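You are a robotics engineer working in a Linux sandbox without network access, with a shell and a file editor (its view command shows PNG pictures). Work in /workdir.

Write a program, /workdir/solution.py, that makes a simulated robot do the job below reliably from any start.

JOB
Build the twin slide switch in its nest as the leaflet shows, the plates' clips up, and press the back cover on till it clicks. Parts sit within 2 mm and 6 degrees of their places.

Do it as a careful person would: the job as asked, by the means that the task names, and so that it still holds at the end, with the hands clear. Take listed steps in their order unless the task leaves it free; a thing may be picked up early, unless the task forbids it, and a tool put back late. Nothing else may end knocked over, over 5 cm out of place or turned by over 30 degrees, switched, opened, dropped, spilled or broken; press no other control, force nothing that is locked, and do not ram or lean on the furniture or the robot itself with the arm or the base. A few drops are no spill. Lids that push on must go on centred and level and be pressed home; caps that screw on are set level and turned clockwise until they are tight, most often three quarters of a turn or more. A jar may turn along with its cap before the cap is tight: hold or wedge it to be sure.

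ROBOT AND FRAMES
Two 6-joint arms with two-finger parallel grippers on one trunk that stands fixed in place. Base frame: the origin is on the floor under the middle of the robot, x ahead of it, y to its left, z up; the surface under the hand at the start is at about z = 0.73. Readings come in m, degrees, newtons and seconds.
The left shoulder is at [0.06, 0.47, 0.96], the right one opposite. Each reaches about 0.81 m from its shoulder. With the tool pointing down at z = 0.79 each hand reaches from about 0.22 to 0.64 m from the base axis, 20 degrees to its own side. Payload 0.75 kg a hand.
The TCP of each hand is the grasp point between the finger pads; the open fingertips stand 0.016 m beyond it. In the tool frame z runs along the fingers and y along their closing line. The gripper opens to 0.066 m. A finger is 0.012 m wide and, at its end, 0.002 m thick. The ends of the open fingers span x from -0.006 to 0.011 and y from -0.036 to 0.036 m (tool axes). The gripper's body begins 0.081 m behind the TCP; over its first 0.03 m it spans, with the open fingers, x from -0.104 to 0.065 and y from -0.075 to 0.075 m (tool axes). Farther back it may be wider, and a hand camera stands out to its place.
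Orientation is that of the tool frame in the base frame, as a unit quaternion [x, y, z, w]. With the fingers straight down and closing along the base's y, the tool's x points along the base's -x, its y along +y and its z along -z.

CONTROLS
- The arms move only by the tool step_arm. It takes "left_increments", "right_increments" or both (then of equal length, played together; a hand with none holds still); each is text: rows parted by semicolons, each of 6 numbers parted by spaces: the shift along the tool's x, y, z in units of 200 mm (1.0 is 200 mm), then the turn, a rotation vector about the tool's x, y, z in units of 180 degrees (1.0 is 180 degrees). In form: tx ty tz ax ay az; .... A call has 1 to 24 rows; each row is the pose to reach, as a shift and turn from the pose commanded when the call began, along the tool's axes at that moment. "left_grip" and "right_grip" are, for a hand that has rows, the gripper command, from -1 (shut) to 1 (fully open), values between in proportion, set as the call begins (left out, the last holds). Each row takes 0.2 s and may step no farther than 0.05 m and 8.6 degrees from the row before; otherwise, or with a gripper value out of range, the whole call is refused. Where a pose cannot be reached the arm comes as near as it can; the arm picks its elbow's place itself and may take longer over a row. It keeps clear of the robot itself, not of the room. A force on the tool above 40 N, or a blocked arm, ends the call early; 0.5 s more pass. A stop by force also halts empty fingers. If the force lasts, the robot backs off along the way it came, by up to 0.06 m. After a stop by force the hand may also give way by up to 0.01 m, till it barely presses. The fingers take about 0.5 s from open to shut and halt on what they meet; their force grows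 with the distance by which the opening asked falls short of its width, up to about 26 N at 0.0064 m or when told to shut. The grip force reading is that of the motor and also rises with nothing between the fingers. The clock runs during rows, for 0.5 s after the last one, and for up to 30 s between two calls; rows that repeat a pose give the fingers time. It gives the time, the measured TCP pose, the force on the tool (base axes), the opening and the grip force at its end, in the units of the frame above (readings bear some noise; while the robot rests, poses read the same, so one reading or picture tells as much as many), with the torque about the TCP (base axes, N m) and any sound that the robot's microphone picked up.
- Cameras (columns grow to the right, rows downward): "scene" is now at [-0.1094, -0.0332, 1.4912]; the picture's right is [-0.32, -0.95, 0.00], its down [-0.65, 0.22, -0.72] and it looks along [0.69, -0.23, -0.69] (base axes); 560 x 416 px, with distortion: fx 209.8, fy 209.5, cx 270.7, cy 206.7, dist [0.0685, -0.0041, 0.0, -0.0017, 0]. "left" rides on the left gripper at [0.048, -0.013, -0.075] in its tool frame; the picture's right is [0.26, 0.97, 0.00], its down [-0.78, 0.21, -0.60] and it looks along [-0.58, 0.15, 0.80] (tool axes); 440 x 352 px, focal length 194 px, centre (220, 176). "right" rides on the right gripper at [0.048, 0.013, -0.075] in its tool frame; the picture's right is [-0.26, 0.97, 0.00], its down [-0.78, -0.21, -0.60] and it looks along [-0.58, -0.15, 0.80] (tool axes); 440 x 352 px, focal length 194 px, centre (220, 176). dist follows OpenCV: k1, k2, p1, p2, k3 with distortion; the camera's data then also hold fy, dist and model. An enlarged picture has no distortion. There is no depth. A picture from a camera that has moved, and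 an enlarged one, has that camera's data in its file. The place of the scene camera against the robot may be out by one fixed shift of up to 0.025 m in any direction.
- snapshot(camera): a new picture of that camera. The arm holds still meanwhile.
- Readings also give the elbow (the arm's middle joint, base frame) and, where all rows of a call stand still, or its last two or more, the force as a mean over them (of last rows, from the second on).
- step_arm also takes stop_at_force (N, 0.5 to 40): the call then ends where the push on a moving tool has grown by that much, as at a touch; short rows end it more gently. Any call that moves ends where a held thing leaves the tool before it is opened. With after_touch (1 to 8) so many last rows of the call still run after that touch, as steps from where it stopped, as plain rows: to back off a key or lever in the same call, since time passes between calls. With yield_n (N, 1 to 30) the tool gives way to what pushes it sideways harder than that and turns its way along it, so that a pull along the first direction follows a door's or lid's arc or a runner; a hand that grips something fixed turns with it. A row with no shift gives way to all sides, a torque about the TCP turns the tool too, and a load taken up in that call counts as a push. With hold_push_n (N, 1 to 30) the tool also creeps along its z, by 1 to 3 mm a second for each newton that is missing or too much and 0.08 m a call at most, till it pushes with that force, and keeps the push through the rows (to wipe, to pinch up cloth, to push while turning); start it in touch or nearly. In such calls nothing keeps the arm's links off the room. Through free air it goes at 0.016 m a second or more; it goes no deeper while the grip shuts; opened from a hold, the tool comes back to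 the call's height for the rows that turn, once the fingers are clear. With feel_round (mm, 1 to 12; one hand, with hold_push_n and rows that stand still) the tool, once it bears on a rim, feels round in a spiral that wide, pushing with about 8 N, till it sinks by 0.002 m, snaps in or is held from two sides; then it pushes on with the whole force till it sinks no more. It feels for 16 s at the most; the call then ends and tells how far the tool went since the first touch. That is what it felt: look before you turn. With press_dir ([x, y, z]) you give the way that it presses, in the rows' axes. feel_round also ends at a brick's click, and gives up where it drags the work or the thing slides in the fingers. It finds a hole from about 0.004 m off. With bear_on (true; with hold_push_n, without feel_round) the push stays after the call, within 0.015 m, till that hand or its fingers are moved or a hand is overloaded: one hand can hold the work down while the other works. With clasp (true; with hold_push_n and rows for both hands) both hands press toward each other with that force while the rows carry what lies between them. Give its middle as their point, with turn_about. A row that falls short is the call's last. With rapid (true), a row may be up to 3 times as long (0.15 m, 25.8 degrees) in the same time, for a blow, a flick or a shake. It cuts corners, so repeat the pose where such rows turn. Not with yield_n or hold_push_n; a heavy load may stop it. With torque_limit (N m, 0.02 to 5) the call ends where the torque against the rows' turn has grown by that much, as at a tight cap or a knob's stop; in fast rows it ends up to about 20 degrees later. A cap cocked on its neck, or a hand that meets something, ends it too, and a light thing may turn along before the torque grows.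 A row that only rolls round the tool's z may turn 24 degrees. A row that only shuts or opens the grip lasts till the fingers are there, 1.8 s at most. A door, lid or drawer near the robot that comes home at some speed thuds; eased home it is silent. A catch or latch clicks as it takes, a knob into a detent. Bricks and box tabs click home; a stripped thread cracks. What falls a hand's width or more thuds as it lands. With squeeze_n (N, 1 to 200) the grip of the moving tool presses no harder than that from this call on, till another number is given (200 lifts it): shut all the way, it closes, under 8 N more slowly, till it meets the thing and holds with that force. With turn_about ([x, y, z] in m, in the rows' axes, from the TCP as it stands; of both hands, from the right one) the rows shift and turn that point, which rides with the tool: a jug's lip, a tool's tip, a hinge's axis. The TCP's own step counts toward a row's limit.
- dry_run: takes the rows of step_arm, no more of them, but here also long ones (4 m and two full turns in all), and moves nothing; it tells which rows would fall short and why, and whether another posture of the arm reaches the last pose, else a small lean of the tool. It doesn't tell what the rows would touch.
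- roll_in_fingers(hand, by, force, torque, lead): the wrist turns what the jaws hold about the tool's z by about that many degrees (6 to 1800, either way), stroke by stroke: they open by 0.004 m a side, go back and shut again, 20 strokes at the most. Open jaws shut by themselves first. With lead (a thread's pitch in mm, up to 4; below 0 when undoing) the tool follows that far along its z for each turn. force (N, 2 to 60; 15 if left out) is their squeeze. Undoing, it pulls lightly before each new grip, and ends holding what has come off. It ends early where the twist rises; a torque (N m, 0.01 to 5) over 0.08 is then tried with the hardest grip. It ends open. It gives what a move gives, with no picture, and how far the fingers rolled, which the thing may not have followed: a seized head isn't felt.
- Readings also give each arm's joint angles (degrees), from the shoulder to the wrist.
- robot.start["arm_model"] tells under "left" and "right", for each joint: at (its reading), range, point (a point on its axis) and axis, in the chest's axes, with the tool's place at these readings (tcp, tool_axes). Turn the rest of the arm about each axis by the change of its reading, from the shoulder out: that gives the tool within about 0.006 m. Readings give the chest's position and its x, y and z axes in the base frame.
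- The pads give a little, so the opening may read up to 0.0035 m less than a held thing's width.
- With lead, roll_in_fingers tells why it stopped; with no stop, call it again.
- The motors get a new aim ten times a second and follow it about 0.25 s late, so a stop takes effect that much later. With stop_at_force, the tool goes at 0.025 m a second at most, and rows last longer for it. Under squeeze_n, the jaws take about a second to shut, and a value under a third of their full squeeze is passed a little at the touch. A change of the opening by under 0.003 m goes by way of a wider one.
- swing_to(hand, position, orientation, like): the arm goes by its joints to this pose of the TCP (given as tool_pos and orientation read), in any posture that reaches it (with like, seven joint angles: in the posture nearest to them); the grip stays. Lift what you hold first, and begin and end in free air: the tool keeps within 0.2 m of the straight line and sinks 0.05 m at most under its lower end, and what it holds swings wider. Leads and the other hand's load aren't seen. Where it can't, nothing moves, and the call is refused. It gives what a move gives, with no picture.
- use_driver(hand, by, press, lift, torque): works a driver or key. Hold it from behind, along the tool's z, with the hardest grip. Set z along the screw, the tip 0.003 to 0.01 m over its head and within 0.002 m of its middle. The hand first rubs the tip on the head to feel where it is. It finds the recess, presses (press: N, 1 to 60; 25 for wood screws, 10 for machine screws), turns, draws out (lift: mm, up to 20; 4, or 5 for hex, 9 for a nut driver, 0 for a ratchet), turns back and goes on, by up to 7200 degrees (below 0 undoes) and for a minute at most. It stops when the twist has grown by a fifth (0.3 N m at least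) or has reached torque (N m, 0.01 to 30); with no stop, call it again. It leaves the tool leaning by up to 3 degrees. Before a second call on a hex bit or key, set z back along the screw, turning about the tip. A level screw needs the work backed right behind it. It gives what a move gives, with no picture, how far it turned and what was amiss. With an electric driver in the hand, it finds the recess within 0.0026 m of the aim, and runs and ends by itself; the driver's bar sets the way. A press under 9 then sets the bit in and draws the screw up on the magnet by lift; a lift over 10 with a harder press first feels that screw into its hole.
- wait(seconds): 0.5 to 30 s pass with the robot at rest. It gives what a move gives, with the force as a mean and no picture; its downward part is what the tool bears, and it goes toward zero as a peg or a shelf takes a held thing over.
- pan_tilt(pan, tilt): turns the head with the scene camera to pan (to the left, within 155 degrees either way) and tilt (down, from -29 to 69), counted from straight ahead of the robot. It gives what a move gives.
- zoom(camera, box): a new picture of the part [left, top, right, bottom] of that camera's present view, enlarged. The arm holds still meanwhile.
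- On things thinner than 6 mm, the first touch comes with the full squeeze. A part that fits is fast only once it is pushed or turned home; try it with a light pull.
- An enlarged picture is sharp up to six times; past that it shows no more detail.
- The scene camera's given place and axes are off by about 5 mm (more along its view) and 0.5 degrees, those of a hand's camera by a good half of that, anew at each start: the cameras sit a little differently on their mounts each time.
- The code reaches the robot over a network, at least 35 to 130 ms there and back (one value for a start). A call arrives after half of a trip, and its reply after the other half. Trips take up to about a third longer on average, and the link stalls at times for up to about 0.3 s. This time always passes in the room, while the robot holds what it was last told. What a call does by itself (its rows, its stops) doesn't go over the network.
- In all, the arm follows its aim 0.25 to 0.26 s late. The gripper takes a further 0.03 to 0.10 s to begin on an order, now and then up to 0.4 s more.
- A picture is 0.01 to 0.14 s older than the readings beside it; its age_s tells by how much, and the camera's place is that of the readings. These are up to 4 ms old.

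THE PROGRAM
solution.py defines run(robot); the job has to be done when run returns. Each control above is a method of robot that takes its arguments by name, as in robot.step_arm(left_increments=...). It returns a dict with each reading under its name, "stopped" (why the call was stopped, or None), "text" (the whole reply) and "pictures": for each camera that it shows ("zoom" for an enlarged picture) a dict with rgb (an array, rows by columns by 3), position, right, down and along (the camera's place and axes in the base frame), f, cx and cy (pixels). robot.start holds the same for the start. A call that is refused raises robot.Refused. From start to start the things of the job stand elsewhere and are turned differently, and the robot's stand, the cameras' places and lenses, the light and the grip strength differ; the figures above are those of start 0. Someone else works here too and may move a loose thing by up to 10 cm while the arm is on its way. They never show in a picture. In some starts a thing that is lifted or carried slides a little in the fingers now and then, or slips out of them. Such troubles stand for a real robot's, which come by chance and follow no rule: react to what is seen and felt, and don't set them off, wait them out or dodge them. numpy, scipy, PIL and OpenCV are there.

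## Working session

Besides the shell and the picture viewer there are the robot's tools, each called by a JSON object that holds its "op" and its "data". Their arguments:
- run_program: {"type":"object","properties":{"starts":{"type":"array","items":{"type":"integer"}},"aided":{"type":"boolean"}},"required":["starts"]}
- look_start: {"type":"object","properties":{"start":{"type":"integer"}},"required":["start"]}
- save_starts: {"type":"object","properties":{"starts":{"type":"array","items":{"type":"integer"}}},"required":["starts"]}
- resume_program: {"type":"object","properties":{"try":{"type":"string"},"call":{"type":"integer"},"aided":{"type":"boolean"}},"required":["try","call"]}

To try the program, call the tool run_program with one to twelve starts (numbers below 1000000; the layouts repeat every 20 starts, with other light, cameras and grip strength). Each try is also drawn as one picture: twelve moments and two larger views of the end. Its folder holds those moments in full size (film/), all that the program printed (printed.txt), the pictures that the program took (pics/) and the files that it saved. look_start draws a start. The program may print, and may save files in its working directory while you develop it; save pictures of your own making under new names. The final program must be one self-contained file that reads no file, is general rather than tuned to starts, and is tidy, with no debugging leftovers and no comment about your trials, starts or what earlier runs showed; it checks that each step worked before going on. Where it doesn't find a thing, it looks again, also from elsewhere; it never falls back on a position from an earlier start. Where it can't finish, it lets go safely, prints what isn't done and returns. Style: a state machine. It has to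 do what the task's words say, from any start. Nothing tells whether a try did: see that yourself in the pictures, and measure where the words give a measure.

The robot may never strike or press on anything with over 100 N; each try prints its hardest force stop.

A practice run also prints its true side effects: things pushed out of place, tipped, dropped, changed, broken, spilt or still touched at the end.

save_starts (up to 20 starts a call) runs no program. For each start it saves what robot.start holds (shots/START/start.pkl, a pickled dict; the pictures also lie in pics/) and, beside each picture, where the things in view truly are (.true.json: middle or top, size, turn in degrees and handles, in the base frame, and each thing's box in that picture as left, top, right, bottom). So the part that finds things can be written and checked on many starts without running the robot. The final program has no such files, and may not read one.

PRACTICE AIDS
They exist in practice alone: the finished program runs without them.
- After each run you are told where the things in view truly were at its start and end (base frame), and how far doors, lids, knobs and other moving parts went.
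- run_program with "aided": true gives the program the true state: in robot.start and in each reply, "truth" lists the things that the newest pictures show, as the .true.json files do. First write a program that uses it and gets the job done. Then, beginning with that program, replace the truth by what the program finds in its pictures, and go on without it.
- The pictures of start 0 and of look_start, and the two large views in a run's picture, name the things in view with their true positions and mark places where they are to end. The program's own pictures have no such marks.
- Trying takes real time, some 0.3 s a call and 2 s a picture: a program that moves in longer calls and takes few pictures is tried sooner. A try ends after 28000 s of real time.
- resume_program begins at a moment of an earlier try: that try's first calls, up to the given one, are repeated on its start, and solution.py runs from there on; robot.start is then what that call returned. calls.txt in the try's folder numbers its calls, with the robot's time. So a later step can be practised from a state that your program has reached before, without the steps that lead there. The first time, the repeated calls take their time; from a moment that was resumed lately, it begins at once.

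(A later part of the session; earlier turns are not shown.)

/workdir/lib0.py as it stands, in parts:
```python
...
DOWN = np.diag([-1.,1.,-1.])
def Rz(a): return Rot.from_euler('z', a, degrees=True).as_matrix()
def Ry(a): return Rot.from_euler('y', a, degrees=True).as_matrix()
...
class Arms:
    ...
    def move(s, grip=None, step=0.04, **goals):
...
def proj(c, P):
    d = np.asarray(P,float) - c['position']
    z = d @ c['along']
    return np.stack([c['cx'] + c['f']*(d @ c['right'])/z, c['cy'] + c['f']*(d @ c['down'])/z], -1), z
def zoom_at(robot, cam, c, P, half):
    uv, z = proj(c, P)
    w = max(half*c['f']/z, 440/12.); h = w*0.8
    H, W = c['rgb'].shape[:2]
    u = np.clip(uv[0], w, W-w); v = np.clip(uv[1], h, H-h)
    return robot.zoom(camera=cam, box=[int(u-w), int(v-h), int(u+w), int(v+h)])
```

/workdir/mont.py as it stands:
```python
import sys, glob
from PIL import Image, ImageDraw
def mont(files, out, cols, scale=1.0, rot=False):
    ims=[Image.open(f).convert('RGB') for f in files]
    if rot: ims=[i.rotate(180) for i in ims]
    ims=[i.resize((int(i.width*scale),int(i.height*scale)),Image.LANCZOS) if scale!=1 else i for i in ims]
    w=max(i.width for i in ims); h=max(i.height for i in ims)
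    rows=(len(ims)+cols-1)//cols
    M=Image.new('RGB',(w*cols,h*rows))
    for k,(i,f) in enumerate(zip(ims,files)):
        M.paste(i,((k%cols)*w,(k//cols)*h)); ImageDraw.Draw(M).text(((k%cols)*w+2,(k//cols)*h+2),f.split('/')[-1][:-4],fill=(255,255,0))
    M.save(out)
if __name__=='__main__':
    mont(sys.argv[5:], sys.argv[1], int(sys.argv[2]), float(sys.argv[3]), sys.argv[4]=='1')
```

View /tmp/m.png

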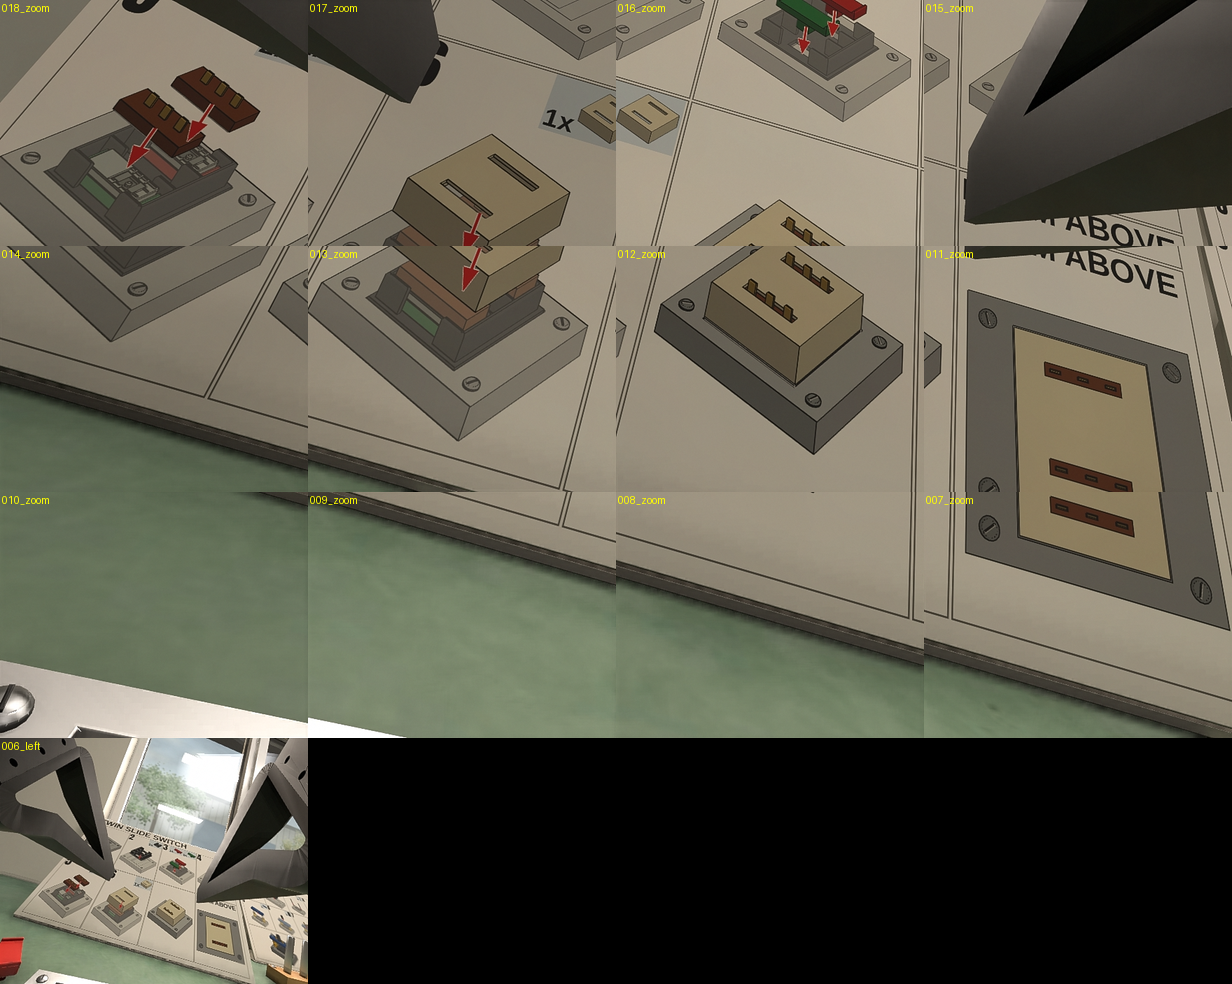

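```bash
cd /workdir; cat lib0.py > solution.py; cat >> solution.py <<'EOF'
def run(robot):
    A = Arms(robot)
    r = A.move(left=([0.25,0.42,1.0],DOWN), right=([0.25,-0.42,1.0],DOWN))
    r = A.move(left=([0.50,0.06,0.99],Rz(0)@Ry(-10)@DOWN))
    r = A.move(left=([0.55,0.0,1.0],Rz(-15)@Ry(-55)@DOWN))
    r = robot.wait(seconds=1); print(r['left_tool_pos'])
    r = robot.snapshot(camera='left'); c = r['pictures']['left']
    for y in (0.115,0.015,-0.085,-0.185):
        zoom_at(robot,'left',c,[0.745+0.087*y,y,0.90],0.065)
    for P,half in (([0.368,0.173,0.74],0.05),([0.574,0.241,0.738],0.035),([0.54,0.102,0.742],0.035),([0.473,0.142,0.739],0.035),([0.49,0.255,0.745],0.08),([0.48,-0.01,0.745],0.07),([0.5,-0.10,0.745],0.05),([0.3,-0.075,0.745],0.06)):
        R = Rz(-20)@Ry(20)@DOWN
        A.move(left=(np.array(P)+[0.0,0,0.10],R))
        r = robot.wait(seconds=0.5); print(r['left_tool_pos'])
        r = robot.snapshot(camera='left'); c = r['pictures']['left']
        zoom_at(robot,'left',c,P,half)
        R = Rz(-20)@Ry(-15)@DOWN
        A.move(left=(np.array(P)+[-0.05,0.01,0.07],R))
        r = robot.wait(seconds=0.5); print(r['left_tool_pos'])
        r = robot.snapshot(camera='left'); c = r['pictures']['left']
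        zoom_at(robot,'left',c,P,half)
EOF
```

```text
(no output)
```

{"op": "run_program", "data": {"starts": [0], "aided": true}}

```text
start 0: the program ran to its end; ended at 58 s after 73 calls; force stops 0; side effects: none; picture: runs/005_start0/film.png
truly, at the start (base frame, m): slide switch frame middle [0.368, 0.173, 0.74], turned 2.0 degrees; green slider middle [0.574, 0.241, 0.738], turned -120.0 degrees; red slider middle [0.54, 0.102, 0.742], turned 35.0 degrees; staked switch plate middle [0.484, -0.096, 0.742], turned -77.0 degrees; terminal block middle [0.473, 0.142, 0.739], turned -177.0 degrees; staked switch plate middle [0.519, -0.105, 0.746], turned -90.0 degrees; terminal block middle [0.592, -0.293, 0.739], turned 67.0 degrees; back cover middle [0.3, -0.075, 0.742], turned -18.0 degrees; nest insert middle [0.465, -0.395, 0.737], turned -94.0 degrees; leaflet middle [0.73, -0.033, 0.863], turned -95.0 degrees; guide pillar middle [0.65, -0.34, 0.78], turned -90.0 degrees
truly, at the end (base frame, m): slide switch frame middle [0.316, 0.195, 0.74], turned -15.0 degrees; green slider middle [0.574, 0.241, 0.738], turned -120.0 degrees; red slider middle [0.54, 0.102, 0.742], turned 35.0 degrees; staked switch plate middle [0.484, -0.096, 0.742], turned -77.0 degrees; terminal block middle [0.473, 0.142, 0.739], turned -177.0 degrees; staked switch plate middle [0.519, -0.105, 0.746], turned -90.0 degrees; terminal block middle [0.592, -0.293, 0.739], turned 67.0 degrees; back cover middle [0.3, -0.075, 0.742], turned -18.0 degrees; nest insert middle [0.465, -0.395, 0.737], turned -94.0 degrees
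0.11] F [9.2, -3.1, 2.3] None []
right cmd [ 0.25 -0.42  1.  ] err mm [ 1.   1.7 -0.9] rot [0.46 0.   0.11] F [9.7, 3.5, 3.4] None []
left cmd [0.5  0.06 0.99] err mm [-9.9 15.8  2.6] rot [-0.27  0.94  0.44] F [-3.8, 5.5, 1.5] None []
left cmd [0.55 0.   1.  ] err mm [ -9.4  14.7 -21.4] rot [1.13 2.08 0.42] F [13.1, -18.0, -0.5] None []
[0.541, 0.0141, 0.9793]
left cmd [0.368 0.173 0.84 ] err mm [-10.8   7.5   6.6] rot [-1.13 -0.74 -0.18] F [1.2, -1.8, 2.9] None []
[0.3558, 0.1815, 0.8455]
left cmd [0.318 0.183 0.81 ] err mm [-9.8 14.2 -3.3] rot [0.44 1.29 0.75] F [6.4, -8.0, -5.2] None []
[0.3077, 0.1975, 0.8065]
left cmd [0.574 0.241 0.838] err mm [-26.4   8.4  -4. ] rot [-0.56 -0.25 -0.15] F [-10.0, 4.6, 1.1] None []
[0.5518, 0.248, 0.8353]
left cmd [0.524 0.251 0.808] err mm [-27.   12.  -16.4] rot [-0.12  1.03  0.22] F [13.3, -5.2, -3.8] None []
[0.4936, 0.2645, 0.7895]
left cmd [0.54  0.102 0.842] err mm [-28.   40.3 -12.1] rot [-2.58 -6.36 -0.13] F [-5.3, 4.2, 1.4] None []
[0.5124, 0.1419, 0.8247]
left cmd [0.49  0.112 0.812] err mm [-24.7  40.7 -29.8] rot [-1.6  -5.31  0.25] F [11.0, -8.2, -6.0] None []
[0.4629, 0.1546, 0.7806]
left cmd [0.473 0.142 0.839] err mm [-25.5  35.3 -16. ] rot [-3.34 -7.65  0.18] F [-15.1, 10.1, 0.4] None []
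[0.4475, 0.1771, 0.8232]
left cmd [0.423 0.152 0.809] err mm [-21.2  37.9 -34.4] rot [-2.   -5.93  0.69] F [8.2, -8.7, -6.9] None []
[0.4016, 0.19, 0.7748]
left cmd [0.49  0.255 0.845] err mm [-28.8  34.3 -20.5] rot [-3.22 -7.54  0.04] F [-13.0, 5.5, 1.5] None []
[0.4619, 0.2895, 0.8247]
left cmd [0.44  0.265 0.815] err mm [-21.8  35.6 -34.2] rot [-2.8  -5.79  0.7 ] F [9.4, -3.6, -6.1] None []
[0.4174, 0.301, 0.7804]
left cmd [ 0.48  -0.01   0.845] err mm [-29.2  62.9 -17.3] rot [-3.53 -9.7  -0.23] F [0.1, -0.3, 1.1] None []
[0.4514, 0.0517, 0.8286]
left cmd [0.43  0.    0.815] err mm [-25.4  64.1 -39.2] rot [-2.33 -8.61  0.44] F [8.5, -12.5, -6.2] None []
[0.4029, 0.0661, 0.7744]
left cmd [ 0.5   -0.1    0.845] err mm [-53.7  95.2 -20.4] rot [ -8.17 -21.82   0.12] F [-2.6, 3.6, 2.3] None []
[0.4455, -0.0035, 0.8203]
left cmd [ 0.45  -0.09   0.815] err mm [-39.3  99.8 -57.1] rot [ -6.49 -20.77   0.23] F [3.6, -7.4, -7.1] None []
[0.4105, 0.0092, 0.7585]
left cmd [ 0.3   -0.075  0.845] err mm [-29.4  92.6 -97. ] rot [ -8.06 -22.76  -0.33] F [-3.0, 10.0, 0.1] None []
[0.267, 0.0169, 0.748]
left cmd [ 0.25  -0.065  0.815] err mm [ 15.5  82.4 -66.8] rot [1.47 2.86 0.37] F [4.1, 0.2, 20.6] None []
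[0.2654, 0.0174, 0.7482]
```

```bash
cd /workdir; python3 mont.py /tmp/m.png 2 1.3 1 $(ls runs/005_start0/pics/0*_zoom.png | head -4); python3 mont.py /tmp/m2.png 3 1 1 $(ls runs/005_start0/pics/0*_zoom.png | tail -n +5 | head -12)
```

```text
(no output)
```

View /tmp/m.png

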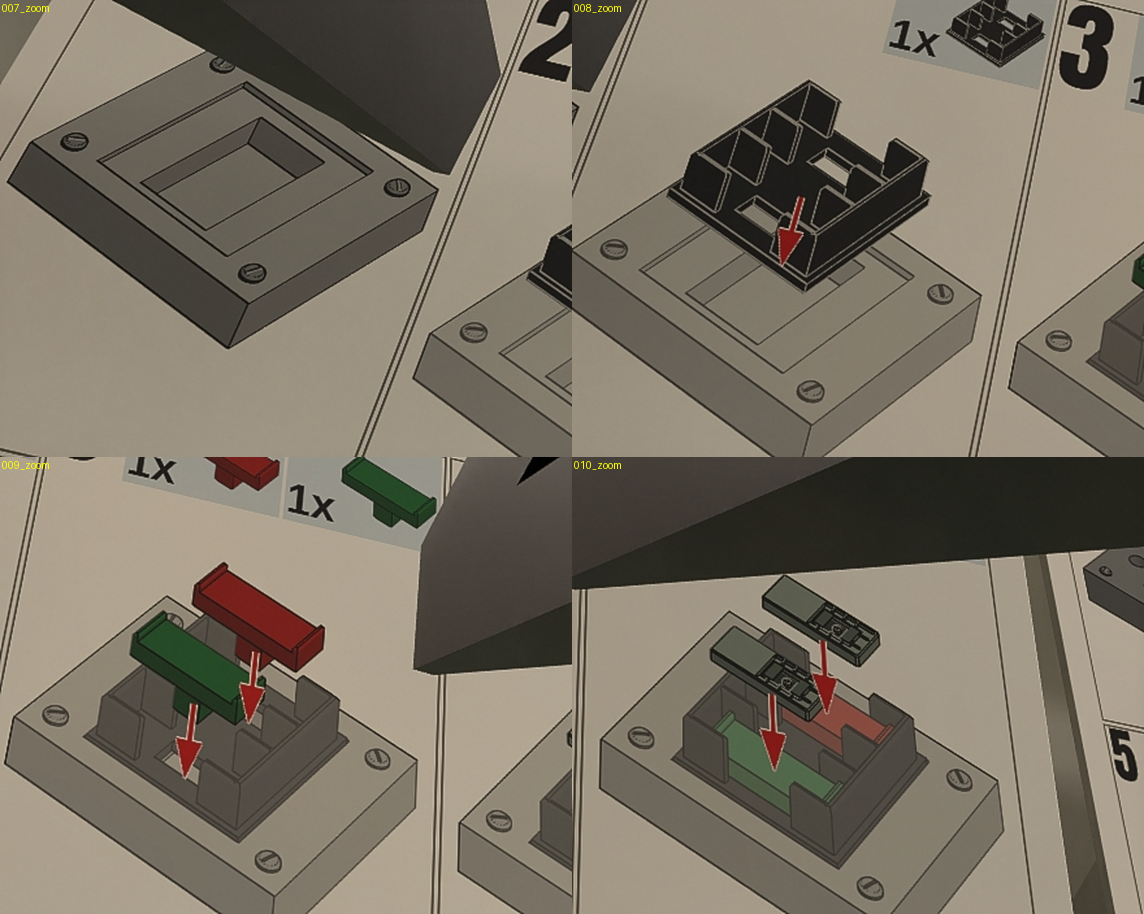

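View /tmp/m2.png

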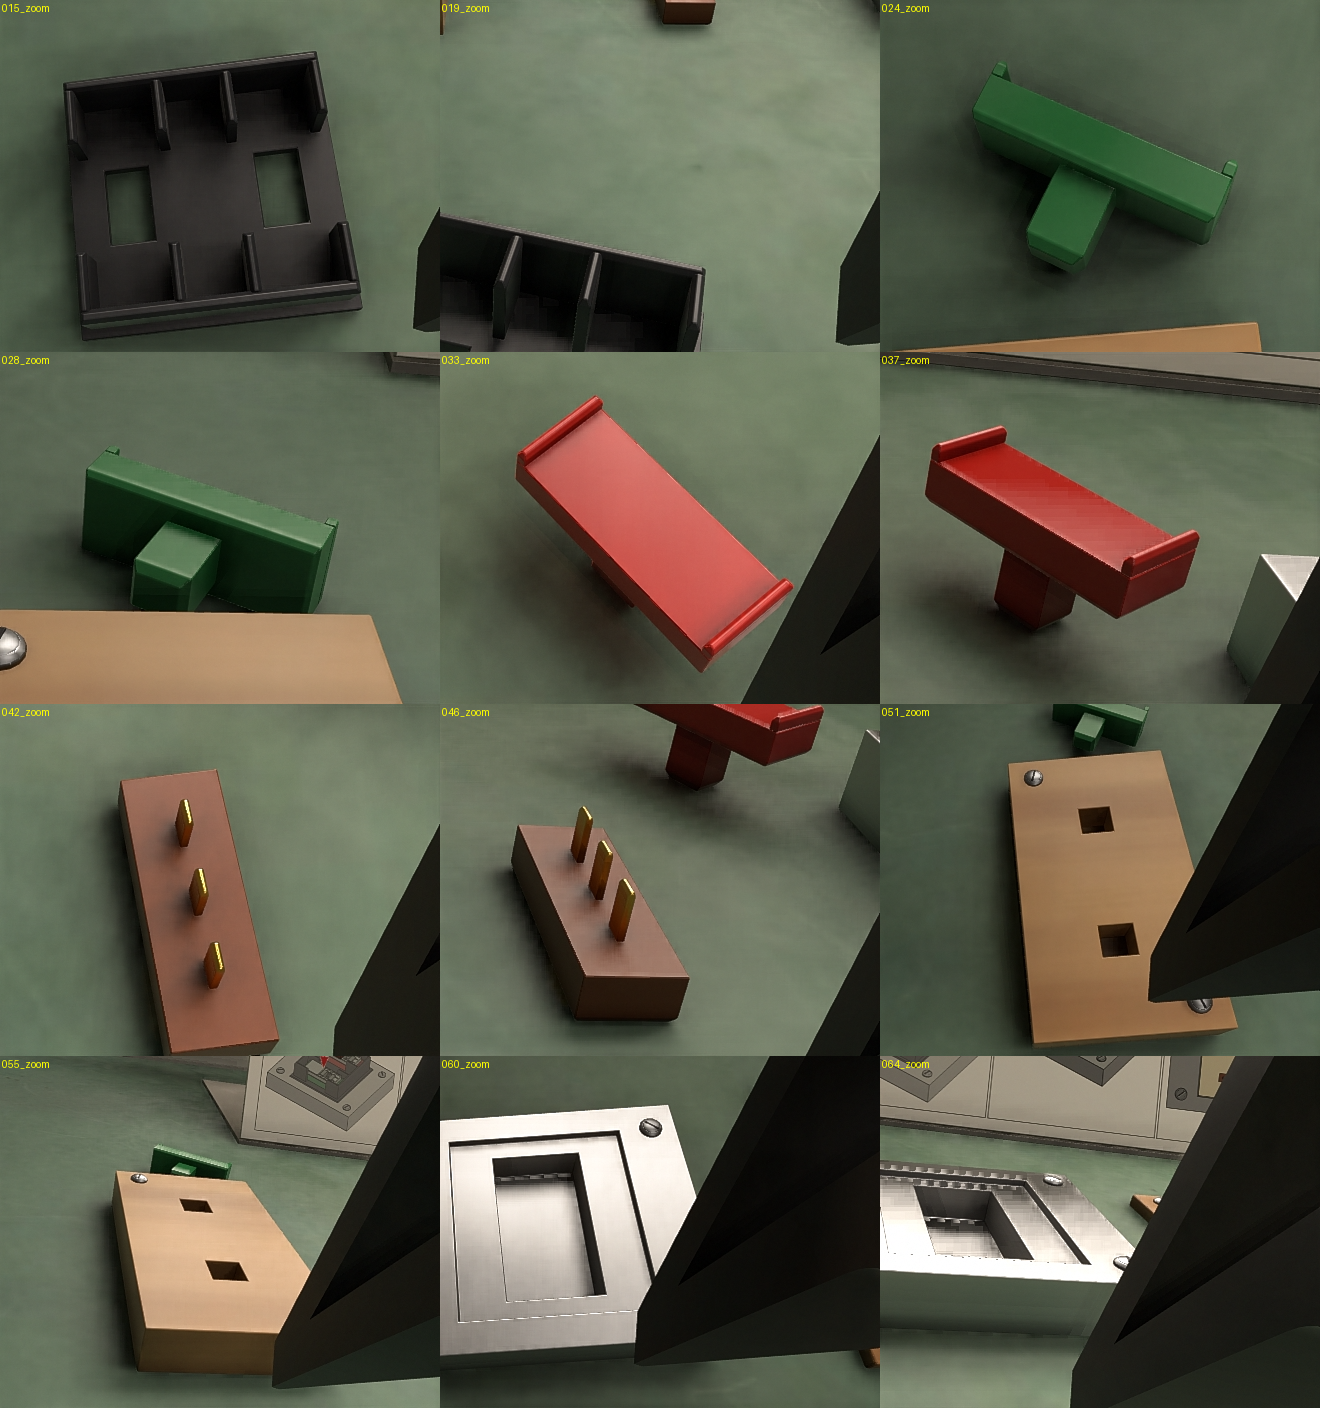

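```bash
cd /workdir; cat > tr.py <<'EOF'
import json,glob
def truth(s):
    T={}
    for c in ('scene','left','right'):
        for t in json.load(open(f'shots/{s}/pics/000_{c}.true.json'))['things']:
            T[(t['name'],tuple(t['centre']))]=t
    return list(T.values())
if __name__=='__main__':
  for s in range(20):
    o=[]
    for t in sorted(truth(s),key=lambda t:t['name']):
        n={'slide switch frame':'F','green slider':'G','red slider':'R','staked switch plate':'P','terminal block':'T','back cover':'C','leaflet':'L'}.get(t['name'])
        if n: o.append('%s(%d,%d,%d y%d t%d)'%(n,*[round(v*1000) for v in t['centre'][:2]],round(t['centre'][2]*1000)-730,t['yaw'],t['tilt']))
    print(s,' '.join(o))
EOF
python3 tr.py; python3 -c "
from tr import *
import collections
print(collections.Counter((t['name'],tuple(t['size'])) for s in range(20) for t in truth(s)))"
```

```text
0 C(300,-75,12 y-18 t0) G(574,241,8 y-120 t90) L(730,-33,133 y-95 t0) R(540,102,12 y35 t0) F(368,173,10 y2 t0) P(484,-96,12 y-77 t34) P(519,-105,16 y-90 t0) T(473,142,9 y-177 t0) T(592,-293,9 y67 t0)
1 C(527,-148,12 y-122 t0) G(552,124,12 y116 t0) L(711,147,133 y-96 t0) R(563,62,12 y144 t40) F(346,130,10 y150 t0) P(471,-5,16 y-90 t0) P(509,-10,13 y-91 t40) T(407,-139,9 y132 t0) T(401,51,9 y-10 t0)
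2 C(546,-371,12 y16 t0) G(596,107,12 y-168 t0) R(436,152,12 y-10 t0) F(310,-69,10 y56 t0) P(483,-118,12 y-101 t35) P(518,-118,16 y-92 t0) T(414,83,9 y94 t0) T(594,-100,9 y-172 t0)
3 C(304,-165,12 y137 t0) G(505,80,12 y-33 t0) R(588,145,12 y111 t0) F(590,296,10 y-119 t0) P(470,-148,16 y-83 t0) P(519,-162,16 y-88 t0) T(504,-312,9 y-156 t0) T(402,-91,9 y-66 t0)
4 C(484,-356,12 y-154 t0) G(415,11,12 y-104 t0) L(747,-124,133 y-89 t0) R(554,-111,12 y22 t40) F(384,-95,10 y30 t0) P(471,-205,16 y-90 t0) P(519,-205,16 y-90 t0) T(618,-194,9 y-88 t0) T(379,-210,9 y-109 t0)
5 C(542,-221,12 y134 t0) G(459,322,12 y149 t0) L(773,25,133 y-90 t0) R(557,-15,12 y-12 t40) F(257,137,10 y-173 t0) P(472,-111,16 y-86 t0) P(519,-105,16 y-90 t0) T(351,13,9 y-102 t0) T(326,-114,9 y-81 t0)
6 C(502,-206,12 y-103 t0) G(486,77,15 y-30 t0) R(554,188,12 y102 t0) F(379,-151,10 y7 t0) P(481,-49,13 y-83 t44) P(518,-46,16 y-92 t0) T(365,-244,9 y-30 t0) T(363,69,9 y139 t0)
7 C(294,56,12 y-139 t0) G(550,421,12 y-25 t0) R(395,88,12 y46 t0) F(484,238,10 y-74 t0) P(519,-5,16 y-90 t0) T(584,-123,9 y17 t0) T(481,-233,9 y180 t0)
8 C(502,-136,12 y128 t0) G(611,421,12 y148 t0) R(476,267,12 y-11 t0) F(323,-17,10 y106 t0) P(471,-5,16 y-90 t0) P(515,-4,16 y-79 t0) T(395,110,9 y-141 t0) T(570,165,9 y132 t0)
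9 C(379,-95,12 y-151 t0) G(605,135,12 y59 t0) R(416,286,12 y38 t40) F(376,111,10 y-35 t0) P(487,-56,8 y-87 t0) P(519,-55,16 y-90 t0) T(582,-100,9 y24 t0) T(355,-4,9 y138 t0)
10 C(560,-280,12 y-71 t0) G(395,251,12 y-99 t0) R(465,116,12 y-77 t0) F(356,70,10 y65 t0) P(471,-105,16 y-90 t0) P(519,-105,16 y-90 t0) T(619,-131,9 y12 t0) T(341,-98,9 y-150 t0)
11 C(386,135,12 y35 t0) G(466,360,12 y162 t0) R(423,305,12 y-78 t0) F(605,277,10 y93 t0) P(483,83,13 y-99 t36) P(519,95,16 y-90 t0) T(542,-146,9 y-124 t0) T(576,130,9 y-85 t0)
12 C(294,-350,12 y-66 t0) G(477,228,12 y-149 t0) R(464,-145,12 y58 t40) F(378,22,10 y101 t0) P(471,-205,16 y-90 t0) P(503,-201,8 y-89 t0) T(474,-349,9 y18 t0) T(405,-293,9 y35 t0)
13 C(589,-169,12 y-39 t0) G(522,133,7 y176 t77) R(621,142,12 y97 t0) F(505,199,10 y163 t0) P(485,-59,8 y-92 t0) P(519,-55,16 y-90 t0) T(304,43,9 y-94 t0) T(385,86,9 y41 t0)
14 C(351,-231,12 y-23 t0) G(548,382,12 y85 t0) R(354,179,12 y119 t0) F(571,126,10 y164 t0) P(471,-105,16 y-90 t0) P(519,-105,16 y-90 t0) T(585,-230,9 y151 t0) T(402,54,9 y-35 t0)
15 C(317,-33,12 y109 t0) G(554,331,12 y149 t0) R(545,150,12 y-141 t0) F(283,128,10 y15 t0) P(484,-117,8 y-94 t0) P(519,-105,16 y-90 t0) T(326,-151,9 y-123 t0) T(509,-219,9 y167 t0)
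16 C(302,-410,12 y-122 t0) G(567,-134,12 y-137 t0) L(732,-139,133 y-95 t0) R(361,-155,12 y5 t0) F(448,277,10 y127 t0) P(471,-205,16 y-90 t0) P(506,-195,8 y-93 t0) T(574,26,9 y110 t0) T(573,-319,9 y86 t0)
17 C(408,-283,12 y-157 t0) G(583,335,12 y167 t0) R(408,57,12 y-94 t0) F(394,320,10 y-167 t0) P(487,-119,8 y-92 t0) P(519,-105,16 y-90 t0) T(601,103,9 y147 t0) T(517,-209,9 y144 t0)
18 C(562,-219,12 y-170 t0) G(511,151,8 y-176 t90) L(693,180,133 y-93 t0) R(417,84,12 y-136 t0) F(333,112,10 y-149 t0) P(472,-55,16 y-85 t0) P(519,-55,16 y-90 t0) T(411,-1,9 y-121 t0) T(416,-131,9 y-93 t0)
19 C(512,-376,12 y87 t0) G(376,172,12 y109 t0) R(501,59,12 y-158 t0) F(413,18,10 y-120 t0) P(487,-211,8 y-92 t0) P(520,-220,16 y-91 t0) T(401,-219,9 y86 t0) T(582,-129,9 y-63 t0)
Counter({('terminal block', (0.047, 0.017, 0.018)): 40, ('staked switch plate', (0.037, 0.017, 0.005)): 39, ('slide switch frame', (0.059, 0.063, 0.021)): 20, ('green slider', (0.042, 0.017, 0.025)): 20, ('red slider', (0.042, 0.017, 0.025)): 20, ('back cover', (0.059, 0.063, 0.025)): 20, ('nest insert', (0.068, 0.044, 0.014)): 19, ('guide pillar', (0.012, 0.012, 0.092)): 17, ('leaflet', (0.42, 0.193, 0.265)): 6, ('staking punch', (0.013, 0.013, 0.048)): 5})
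```

```bash
cd /workdir; cat lib0.py > solution.py; cat >> solution.py <<'EOF'
def zs(robot,c,P,half):
    uv,z=proj(c,P); 
    x=(uv[0]-c['cx'])/c['f']; y=(uv[1]-c['cy'])/c['f']; r2=x*x+y*y; k=1+c['dist'][0]*r2
    u=c['cx']+c['f']*x*k; v=c['cy']+c['f']*y*k
    w=max(half*c['f']/z,560/12); h=w*416/560
    return robot.zoom(camera='scene',box=[int(u-w),int(v-h),int(u+w),int(v+h)])
def run(robot):
    A = Arms(robot)
    T = robot.start['truth']
    py = [t['centre'][1] for t in T if 'plate' in t['name']][0]
    r = A.move(left=([0.22,0.55,1.0],DOWN), right=([0.22,-0.55,1.0],DOWN))
    r = robot.pan_tilt(pan=0, tilt=50)
    r = robot.snapshot(camera='scene'); c = r['pictures']['scene']
    zs(robot,c,[0.45,0.0,0.73],0.5)
    zs(robot,c,[0.73,py+0.1,0.86],0.25)
    zs(robot,c,[0.48,py+0.1,0.73],0.2)
    h = 'right' if py < 0 else 'left'
    sgn = 1 if h=='right' else -1
    R = Rz(35*sgn)@Ry(-5)@DOWN
    P = np.array([0.495,py,0.745])
    A.move(**{h:(P+Rz(35*sgn)@[-0.06,0,0.10],R)})
    r = robot.snapshot(camera=h); c = r['pictures'][h]
    zoom_at(robot,h,c,P,0.07)
EOF
```

```text
(no output)
```

{"op": "run_program", "data": {"starts": [0,1,2,3,4,5,6,7,8,9], "aided": true}}

```text
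start 0: the program ran to its end; ended at 8 s after 9 calls; force stops 0; side effects: none; picture: runs/006_start0/film.png
truly, at the start (base frame, m): slide switch frame middle [0.368, 0.173, 0.74], turned 2.0 degrees; green slider middle [0.574, 0.241, 0.738], turned -120.0 degrees; red slider middle [0.54, 0.102, 0.742], turned 35.0 degrees; staked switch plate middle [0.484, -0.096, 0.742], turned -77.0 degrees; terminal block middle [0.473, 0.142, 0.739], turned -177.0 degrees; staked switch plate middle [0.519, -0.105, 0.746], turned -90.0 degrees; terminal block middle [0.592, -0.293, 0.739], turned 67.0 degrees; back cover middle [0.3, -0.075, 0.742], turned -18.0 degrees; nest insert middle [0.465, -0.395, 0.737], turned -94.0 degrees; leaflet middle [0.73, -0.033, 0.863], turned -95.0 degrees; guide pillar middle [0.65, -0.34, 0.78], turned -90.0 degrees
truly, at the end (base frame, m): slide switch frame middle [0.368, 0.173, 0.74], turned 2.0 degrees; green slider middle [0.574, 0.241, 0.738], turned -120.0 degrees; red slider middle [0.54, 0.102, 0.742], turned 35.0 degrees; staked switch plate middle [0.484, -0.096, 0.742], turned -77.0 degrees; terminal block middle [0.473, 0.142, 0.739], turned -177.0 degrees; staked switch plate middle [0.519, -0.105, 0.746], turned -90.0 degrees; terminal block middle [0.592, -0.293, 0.739], turned 67.0 degrees; back cover middle [0.3, -0.075, 0.742], turned -18.0 degrees; nest insert middle [0.465, -0.395, 0.737], turned -94.0 degrees; leaflet middle [0.73, -0.033, 0.863], turned -95.0 degrees; guide pillar middle [0.65, -0.34, 0.78], turned -90.0 degrees; guide pillar middle [0.65, -0.38, 0.78], turned -90.0 degrees
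left cmd [0.22 0.55 1.  ] err mm [-1.5 -2.1 -0.4] rot [-0.8  -0.23 -0.11] F [-1.3, -2.0, 1.4] None []
right cmd [ 0.22 -0.55  1.  ] err mm [-1.8  0.2 -2.5] rot [ 1.26 -0.34  0.  ] F [-0.8, 0.8, 3.0] None []
right cmd [ 0.4459 -0.1304  0.845 ] err mm [-2.9 -1.9  3.7] rot [ 0.41 -0.15 -0.4 ] F [-12.1, -11.2, 0.4] None []

start 1: the program ran to its end; ended at 9 s after 9 calls; force stops 0; side effects: none; picture: runs/006_start1/film.png
truly, at the start (base frame, m): slide switch frame middle [0.346, 0.13, 0.74], turned 150.0 degrees; green slider middle [0.552, 0.124, 0.742], turned 116.0 degrees; red slider middle [0.563, 0.062, 0.742], turned 144.0 degrees; staked switch plate middle [0.471, -0.005, 0.746], turned -90.0 degrees; terminal block middle [0.407, -0.139, 0.739], turned 132.0 degrees; staked switch plate middle [0.509, -0.01, 0.743], turned -91.0 degrees; terminal block middle [0.401, 0.051, 0.739], turned -10.0 degrees; back cover middle [0.527, -0.148, 0.742], turned -122.0 degrees; leaflet middle [0.711, 0.147, 0.863], turned -96.0 degrees; nest insert middle [0.465, -0.295, 0.737], turned -94.0 degrees; guide pillar middle [0.65, -0.24, 0.78], turned -90.0 degrees; guide pillar middle [0.65, -0.28, 0.78], turned -90.0 degrees
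truly, at the end (base frame, m): slide switch frame middle [0.346, 0.13, 0.74], turned 150.0 degrees; green slider middle [0.552, 0.124, 0.742], turned 116.0 degrees; red slider middle [0.563, 0.062, 0.742], turned 144.0 degrees; staked switch plate middle [0.471, -0.005, 0.746], turned -90.0 degrees; terminal block middle [0.407, -0.139, 0.739], turned 132.0 degrees; staked switch plate middle [0.509, -0.01, 0.743], turned -91.0 degrees; terminal block middle [0.401, 0.051, 0.739], turned -10.0 degrees; back cover middle [0.527, -0.148, 0.742], turned -122.0 degrees; nest insert middle [0.465, -0.295, 0.737], turned -94.0 degrees; guide pillar middle [0.65, -0.24, 0.78], turned -90.0 degrees; leaflet middle [0.711, 0.147, 0.863], turned -96.0 degrees
left cmd [0.22 0.55 1.  ] err mm [ 2.2 -0.8 -1.2] rot [-0.69 -0.34  0.11] F [8.7, 3.7, 1.8] None []
right cmd [ 0.22 -0.55  1.  ] err mm [ 0.3  2.1 -0.6] rot [1.03 0.   0.34] F [3.6, -1.2, 3.7] None []
right cmd [ 0.4459 -0.0394  0.845 ] err mm [-1.6 -1.4  5. ] rot [ 0.6   0.03 -0.5 ] F [-11.7, -13.5, 0.4] None []

start 2: the program ran to its end; ended at 8 s after 9 calls; force stops 0; side effects: none; picture: runs/006_start2/film.png
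truly, at the start (base frame, m): slide switch frame middle [0.31, -0.069, 0.74], turned 56.0 degrees; green slider middle [0.596, 0.107, 0.742], turned -168.0 degrees; red slider middle [0.436, 0.152, 0.742], turned -10.0 degrees; staked switch plate middle [0.483, -0.118, 0.742], turned -101.0 degrees; terminal block middle [0.414, 0.083, 0.739], turned 94.0 degrees; staked switch plate middle [0.518, -0.118, 0.746], turned -92.0 degrees; terminal block middle [0.594, -0.1, 0.739], turned -172.0 degrees; back cover middle [0.546, -0.371, 0.742], turned 16.0 degrees; nest insert middle [0.465, -0.395, 0.737], turned -94.0 degrees
truly, at the end (base frame, m): slide switch frame middle [0.31, -0.069, 0.74], turned 56.0 degrees; green slider middle [0.596, 0.107, 0.742], turned -168.0 degrees; red slider middle [0.436, 0.152, 0.742], turned -10.0 degrees; staked switch plate middle [0.483, -0.118, 0.742], turned -101.0 degrees; terminal block middle [0.414, 0.083, 0.739], turned 94.0 degrees; staked switch plate middle [0.518, -0.118, 0.746], turned -92.0 degrees; terminal block middle [0.594, -0.1, 0.739], turned -172.0 degrees; back cover middle [0.546, -0.371, 0.742], turned 16.0 degrees; nest insert middle [0.465, -0.395, 0.737], turned -94.0 degrees; guide pillar middle [0.65, -0.34, 0.78], turned -90.0 degrees; guide pillar middle [0.65, -0.38, 0.78], turned -90.0 degrees; leaflet middle [0.746, 0.041, 0.863], turned -93.0 degrees; staking punch middle [0.65, -0.42, 0.758], turned -90.0 degrees; staking punch middle [0.65, -0.46, 0.758], turned -90.0 degrees
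left cmd [0.22 0.55 1.  ] err mm [ 0.  -4.7 -1.4] rot [-0.8  -0.11 -0.11] F [2.7, 0.3, 4.3] None []
right cmd [ 0.22 -0.55  1.  ] err mm [ 3.2  4.2 -0.8] rot [1.15 0.   0.23] F [3.9, -3.3, 4.1] None []
right cmd [ 0.4459 -0.1524  0.845 ] err mm [1.8 0.6 4.3] rot [ 0.78  0.21 -0.49] F [-10.5, -9.0, 0.8] None []

start 3: the program ran to its end; ended at 7 s after 9 calls; force stops 0; side effects: none; picture: runs/006_start3/film.png
truly, at the start (base frame, m): slide switch frame middle [0.59, 0.296, 0.74], turned -119.0 degrees; green slider middle [0.505, 0.08, 0.742], turned -33.0 degrees; red slider middle [0.588, 0.145, 0.742], turned 111.0 degrees; staked switch plate middle [0.47, -0.148, 0.746], turned -83.0 degrees; terminal block middle [0.504, -0.312, 0.739], turned -156.0 degrees; staked switch plate middle [0.519, -0.162, 0.746], turned -88.0 degrees; terminal block middle [0.402, -0.091, 0.739], turned -66.0 degrees; back cover middle [0.304, -0.165, 0.742], turned 137.0 degrees; nest insert middle [0.465, -0.445, 0.737], turned -94.0 degrees; guide pillar middle [0.65, -0.39, 0.78], turned -90.0 degrees; guide pillar middle [0.65, -0.43, 0.78], turned -90.0 degrees
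truly, at the end (base frame, m): slide switch frame middle [0.59, 0.296, 0.74], turned -119.0 degrees; green slider middle [0.505, 0.08, 0.742], turned -33.0 degrees; red slider middle [0.588, 0.145, 0.742], turned 111.0 degrees; staked switch plate middle [0.47, -0.148, 0.746], turned -83.0 degrees; terminal block middle [0.504, -0.312, 0.739], turned -156.0 degrees; staked switch plate middle [0.519, -0.162, 0.746], turned -88.0 degrees; terminal block middle [0.402, -0.091, 0.739], turned -66.0 degrees; back cover middle [0.304, -0.165, 0.742], turned 137.0 degrees; nest insert middle [0.465, -0.445, 0.737], turned -94.0 degrees; guide pillar middle [0.65, -0.39, 0.78], turned -90.0 degrees; guide pillar middle [0.65, -0.43, 0.78], turned -90.0 degrees; leaflet middle [0.784, -0.057, 0.863], turned -97.0 degrees; staking punch middle [0.65, -0.47, 0.758], turned -90.0 degrees; staking punch middle [0.65, -0.51, 0.758], turned -90.0 degrees
left cmd [0.22 0.55 1.  ] err mm [ 1.6 -1.2 -1.3] rot [-1.03 -0.23 -0.11] F [8.1, 3.0, 2.0] None []
right cmd [ 0.22 -0.55  1.  ] err mm [ 0.5  0.4 -3.1] rot [1.03 0.   0.23] F [8.5, -4.0, 4.3] None []
right cmd [ 0.4459 -0.1824  0.845 ] err mm [-1.4 -2.2  4.6] rot [ 0.15 -0.11 -0.3 ] F [-11.6, -8.9, 0.5] None []

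start 4: the program ran to its end; ended at 8 s after 9 calls; force stops 0; side effects: none; picture: runs/006_start4/film.png
truly, at the start (base frame, m): slide switch frame middle [0.384, -0.095, 0.74], turned 30.0 degrees; green slider middle [0.415, 0.011, 0.742], turned -104.0 degrees; red slider middle [0.554, -0.111, 0.742], turned 22.0 degrees; staked switch plate middle [0.471, -0.205, 0.746], turned -90.0 degrees; terminal block middle [0.618, -0.194, 0.739], turned -88.0 degrees; staked switch plate middle [0.519, -0.205, 0.746], turned -90.0 degrees; terminal block middle [0.379, -0.21, 0.739], turned -109.0 degrees; back cover middle [0.484, -0.356, 0.742], turned -154.0 degrees; nest insert middle [0.465, -0.495, 0.737], turned -94.0 degrees; guide pillar middle [0.65, -0.44, 0.78], turned -90.0 degrees; guide pillar middle [0.65, -0.48, 0.78], turned -90.0 degrees; staking punch middle [0.65, -0.52, 0.758], turned -90.0 degrees; staking punch middle [0.65, -0.56, 0.758], turned -90.0 degrees; leaflet middle [0.747, -0.124, 0.863], turned -89.0 degrees
truly, at the end (base frame, m): slide switch frame middle [0.384, -0.095, 0.74], turned 30.0 degrees; green slider middle [0.415, 0.011, 0.742], turned -104.0 degrees; red slider middle [0.554, -0.111, 0.742], turned 22.0 degrees; staked switch plate middle [0.471, -0.205, 0.746], turned -90.0 degrees; terminal block middle [0.618, -0.194, 0.739], turned -88.0 degrees; staked switch plate middle [0.519, -0.205, 0.746], turned -90.0 degrees; terminal block middle [0.379, -0.21, 0.739], turned -109.0 degrees; back cover middle [0.484, -0.356, 0.742], turned -154.0 degrees; nest insert middle [0.465, -0.495, 0.737], turned -94.0 degrees; guide pillar middle [0.65, -0.44, 0.78], turned -90.0 degrees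; leaflet middle [0.747, -0.124, 0.863], turned -89.0 degrees; guide pillar middle [0.65, -0.48, 0.78], turned -90.0 degrees; staking punch middle [0.65, -0.52, 0.758], turned -90.0 degrees; staking punch middle [0.65, -0.56, 0.758], turned -90.0 degrees
left cmd [0.22 0.55 1.  ] err mm [-1.5 -0.3 -3.5] rot [-1.15 -0.34  0.  ] F [-1.8, -2.3, -1.1] None []
right cmd [ 0.22 -0.55  1.  ] err mm [ 1.1  0.1 -2.1] rot [ 0.46 -0.34 -0.11] F [9.6, -2.8, 2.3] None []
right cmd [ 0.4459 -0.2394  0.845 ] err mm [-1.1 -4.4  5.9] rot [ 0.13 -0.36 -0.64] F [-9.7, -5.8, 0.3] None []

start 5: the program ran to its end; ended at 8 s after 9 calls; force stops 0; side effects: none; picture: runs/006_start5/film.png
truly, at the start (base frame, m): slide switch frame middle [0.257, 0.137, 0.74], turned -173.0 degrees; green slider middle [0.459, 0.322, 0.742], turned 149.0 degrees; red slider middle [0.557, -0.015, 0.742], turned -12.0 degrees; staked switch plate middle [0.472, -0.111, 0.746], turned -86.0 degrees; terminal block middle [0.351, 0.013, 0.739], turned -102.0 degrees; staked switch plate middle [0.519, -0.105, 0.746], turned -90.0 degrees; terminal block middle [0.326, -0.114, 0.739], turned -81.0 degrees; back cover middle [0.542, -0.221, 0.742], turned 134.0 degrees; leaflet middle [0.773, 0.025, 0.863], turned -90.0 degrees; nest insert middle [0.465, -0.395, 0.737], turned -94.0 degrees
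truly, at the end (base frame, m): slide switch frame middle [0.257, 0.137, 0.74], turned -173.0 degrees; green slider middle [0.459, 0.322, 0.742], turned 149.0 degrees; red slider middle [0.557, -0.015, 0.742], turned -12.0 degrees; staked switch plate middle [0.472, -0.111, 0.746], turned -86.0 degrees; terminal block middle [0.351, 0.013, 0.739], turned -102.0 degrees; staked switch plate middle [0.519, -0.105, 0.746], turned -90.0 degrees; terminal block middle [0.326, -0.114, 0.739], turned -81.0 degrees; back cover middle [0.542, -0.221, 0.742], turned 134.0 degrees; nest insert middle [0.465, -0.395, 0.737], turned -94.0 degrees; guide pillar middle [0.65, -0.34, 0.78], turned -90.0 degrees; guide pillar middle [0.65, -0.38, 0.78], turned -90.0 degrees; leaflet middle [0.773, 0.025, 0.863], turned -90.0 degrees; staking punch middle [0.65, -0.46, 0.758], turned -90.0 degrees
left cmd [0.22 0.55 1.  ] err mm [ 0.8 -0.4 -5.1] rot [-1.15  0.11  0.  ] F [6.2, 2.5, -1.2] None []
right cmd [ 0.22 -0.55  1.  ] err mm [ 1.8  3.2 -0.4] rot [ 0.69 -0.34  0.23] F [0.0, 0.6, 7.2] None []
right cmd [ 0.4459 -0.1454  0.845 ] err mm [-0.6 -2.9  1.7] rot [ 0.38 -0.04 -0.51] F [-10.9, -10.2, -0.7] None []

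start 6: the program ran to its end; ended at 8 s after 9 calls; force stops 0; side effects: none; picture: runs/006_start6/film.png
truly, at the start (base frame, m): slide switch frame middle [0.379, -0.151, 0.74], turned 7.0 degrees; green slider middle [0.486, 0.077, 0.745], turned -30.0 degrees; red slider middle [0.554, 0.188, 0.742], turned 102.0 degrees; staked switch plate middle [0.481, -0.049, 0.743], turned -83.0 degrees; terminal block middle [0.365, -0.244, 0.739], turned -30.0 degrees; staked switch plate middle [0.518, -0.046, 0.746], turned -92.0 degrees; terminal block middle [0.363, 0.069, 0.739], turned 139.0 degrees; back cover middle [0.502, -0.206, 0.742], turned -103.0 degrees; nest insert middle [0.465, -0.345, 0.737], turned -94.0 degrees; guide pillar middle [0.65, -0.29, 0.78], turned -90.0 degrees
truly, at the end (base frame, m): slide switch frame middle [0.379, -0.151, 0.74], turned 7.0 degrees; green slider middle [0.486, 0.077, 0.745], turned -30.0 degrees; red slider middle [0.554, 0.188, 0.742], turned 102.0 degrees; staked switch plate middle [0.481, -0.049, 0.743], turned -83.0 degrees; terminal block middle [0.365, -0.244, 0.739], turned -30.0 degrees; staked switch plate middle [0.518, -0.046, 0.746], turned -92.0 degrees; terminal block middle [0.363, 0.069, 0.739], turned 139.0 degrees; back cover middle [0.502, -0.206, 0.742], turned -103.0 degrees; nest insert middle [0.465, -0.345, 0.737], turned -94.0 degrees; guide pillar middle [0.65, -0.29, 0.78], turned -90.0 degrees; guide pillar middle [0.65, -0.33, 0.78], turned -90.0 degrees; leaflet middle [0.781, 0.106, 0.863], turned -102.0 degrees
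left cmd [0.22 0.55 1.  ] err mm [ 0.  -1.9 -0.6] rot [-0.8  -0.34 -0.23] F [3.2, 1.9, 5.0] None []
right cmd [ 0.22 -0.55  1.  ] err mm [ 0.2  3.2 -0.1] rot [ 0.8  -0.23  0.23] F [3.5, -1.4, 6.1] None []
right cmd [ 0.4459 -0.0834  0.845 ] err mm [-1.4 -2.6  2.3] rot [ 0.28  0.29 -0.51] F [-13.4, -13.3, -0.4] None []

start 7: the program ran to its end; ended at 8 s after 9 calls; force stops 0; side effects: none; picture: runs/006_start7/film.png
truly, at the start (base frame, m): slide switch frame middle [0.484, 0.238, 0.74], turned -74.0 degrees; green slider middle [0.55, 0.421, 0.742], turned -25.0 degrees; red slider middle [0.395, 0.088, 0.742], turned 46.0 degrees; terminal block middle [0.584, -0.123, 0.739], turned 17.0 degrees; staked switch plate middle [0.519, -0.005, 0.746], turned -90.0 degrees; terminal block middle [0.481, -0.233, 0.739], turned 180.0 degrees; back cover middle [0.294, 0.056, 0.742], turned -139.0 degrees; nest insert middle [0.465, -0.295, 0.737], turned -94.0 degrees; guide pillar middle [0.65, -0.24, 0.78], turned -90.0 degrees; guide pillar middle [0.65, -0.28, 0.78], turned -90.0 degrees
truly, at the end (base frame, m): slide switch frame middle [0.484, 0.238, 0.74], turned -74.0 degrees; green slider middle [0.55, 0.421, 0.742], turned -25.0 degrees; red slider middle [0.395, 0.088, 0.742], turned 46.0 degrees; staked switch plate middle [0.481, 0.002, 0.743], turned -88.0 degrees; terminal block middle [0.584, -0.123, 0.739], turned 17.0 degrees; staked switch plate middle [0.519, -0.005, 0.746], turned -90.0 degrees; terminal block middle [0.481, -0.233, 0.739], turned 180.0 degrees; back cover middle [0.294, 0.056, 0.742], turned -139.0 degrees; nest insert middle [0.465, -0.295, 0.737], turned -94.0 degrees; guide pillar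 middle [0.65, -0.24, 0.78], turned -90.0 degrees; leaflet middle [0.772, 0.045, 0.863], turned -100.0 degrees
left cmd [0.22 0.55 1.  ] err mm [ 1.5 -1.   2.4] rot [-0.34 -0.57  0.  ] F [-0.3, -0.4, 5.6] None []
right cmd [ 0.22 -0.55  1.  ] err mm [3.4 0.6 0.4] rot [ 0.8  -0.34  0.  ] F [-1.2, 0.1, 5.5] None []
right cmd [ 0.4459 -0.0394  0.845 ] err mm [-1.4 -3.2  3.2] rot [ 0.06  0.22 -0.41] F [-14.1, -15.3, -0.6] None []

start 8: the program ran to its end; ended at 9 s after 9 calls; force stops 0; side effects: none; picture: runs/006_start8/film.png
truly, at the start (base frame, m): slide switch frame middle [0.323, -0.017, 0.74], turned 106.0 degrees; green slider middle [0.611, 0.421, 0.742], turned 148.0 degrees; red slider middle [0.476, 0.267, 0.742], turned -11.0 degrees; staked switch plate middle [0.471, -0.005, 0.746], turned -90.0 degrees; terminal block middle [0.395, 0.11, 0.739], turned -141.0 degrees; staked switch plate middle [0.515, -0.004, 0.746], turned -79.0 degrees; terminal block middle [0.57, 0.165, 0.739], turned 132.0 degrees; back cover middle [0.502, -0.136, 0.742], turned 128.0 degrees; nest insert middle [0.465, -0.295, 0.737], turned -94.0 degrees
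truly, at the end (base frame, m): slide switch frame middle [0.323, -0.017, 0.74], turned 106.0 degrees; green slider middle [0.611, 0.421, 0.742], turned 148.0 degrees; red slider middle [0.476, 0.267, 0.742], turned -11.0 degrees; staked switch plate middle [0.471, -0.005, 0.746], turned -90.0 degrees; terminal block middle [0.395, 0.11, 0.739], turned -141.0 degrees; staked switch plate middle [0.515, -0.004, 0.746], turned -79.0 degrees; terminal block middle [0.57, 0.165, 0.739], turned 132.0 degrees; back cover middle [0.502, -0.136, 0.742], turned 128.0 degrees; nest insert middle [0.465, -0.295, 0.737], turned -94.0 degrees; leaflet middle [0.755, 0.146, 0.863], turned -78.0 degrees
left cmd [0.22 0.55 1.  ] err mm [ 1.3  0.4 -1.6] rot [-0.69  0.   -0.23] F [9.0, 4.0, 1.2] None []
right cmd [ 0.22 -0.55  1.  ] err mm [-3.2  1.9 -5.8] rot [1.38 0.11 0.23] F [-5.6, 4.8, -2.6] None []
right cmd [ 0.4459 -0.0394  0.845 ] err mm [-0.3 -2.1  2.5] rot [ 0.7   0.06 -0.39] F [-12.0, -15.3, -0.2] None []

start 9: the program ran to its end; ended at 8 s after 9 calls; force stops 0; side effects: none; picture: runs/006_start9/film.png
truly, at the start (base frame, m): slide switch frame middle [0.376, 0.111, 0.74], turned -35.0 degrees; green slider middle [0.605, 0.135, 0.742], turned 59.0 degrees; red slider middle [0.416, 0.286, 0.742], turned 38.0 degrees; staked switch plate middle [0.487, -0.056, 0.738], turned -87.0 degrees; terminal block middle [0.582, -0.1, 0.739], turned 24.0 degrees; staked switch plate middle [0.519, -0.055, 0.746], turned -90.0 degrees; terminal block middle [0.355, -0.004, 0.739], turned 138.0 degrees; back cover middle [0.379, -0.095, 0.742], turned -151.0 degrees
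truly, at the end (base frame, m): slide switch frame middle [0.376, 0.111, 0.74], turned -35.0 degrees; green slider middle [0.605, 0.135, 0.742], turned 59.0 degrees; red slider middle [0.416, 0.286, 0.742], turned 38.0 degrees; staked switch plate middle [0.487, -0.056, 0.738], turned -87.0 degrees; terminal block middle [0.582, -0.1, 0.739], turned 24.0 degrees; staked switch plate middle [0.519, -0.055, 0.746], turned -90.0 degrees; terminal block middle [0.355, -0.004, 0.739], turned 138.0 degrees; back cover middle [0.379, -0.095, 0.742], turned -151.0 degrees; nest insert middle [0.465, -0.345, 0.737], turned -94.0 degrees; guide pillar middle [0.65, -0.29, 0.78], turned -90.0 degrees; guide pillar middle [0.65, -0.33, 0.78], turned -90.0 degrees; leaflet middle [0.762, 0.076, 0.863], turned -85.0 degrees
left cmd [0.22 0.55 1.  ] err mm [ 0.4 -0.3 -1.4] rot [-0.8  -0.23  0.  ] F [7.3, 3.5, 2.8] None []
right cmd [ 0.22 -0.55  1.  ] err mm [-2.8  2.2 -0.7] rot [ 0.8  -0.46  0.34] F [-1.7, -0.2, 4.9] None []
right cmd [ 0.4459 -0.0904  0.845 ] err mm [ 1.2 -2.   3.7] rot [ 0.31  0.18 -0.51] F [-13.5, -12.9, -0.8] None []
```

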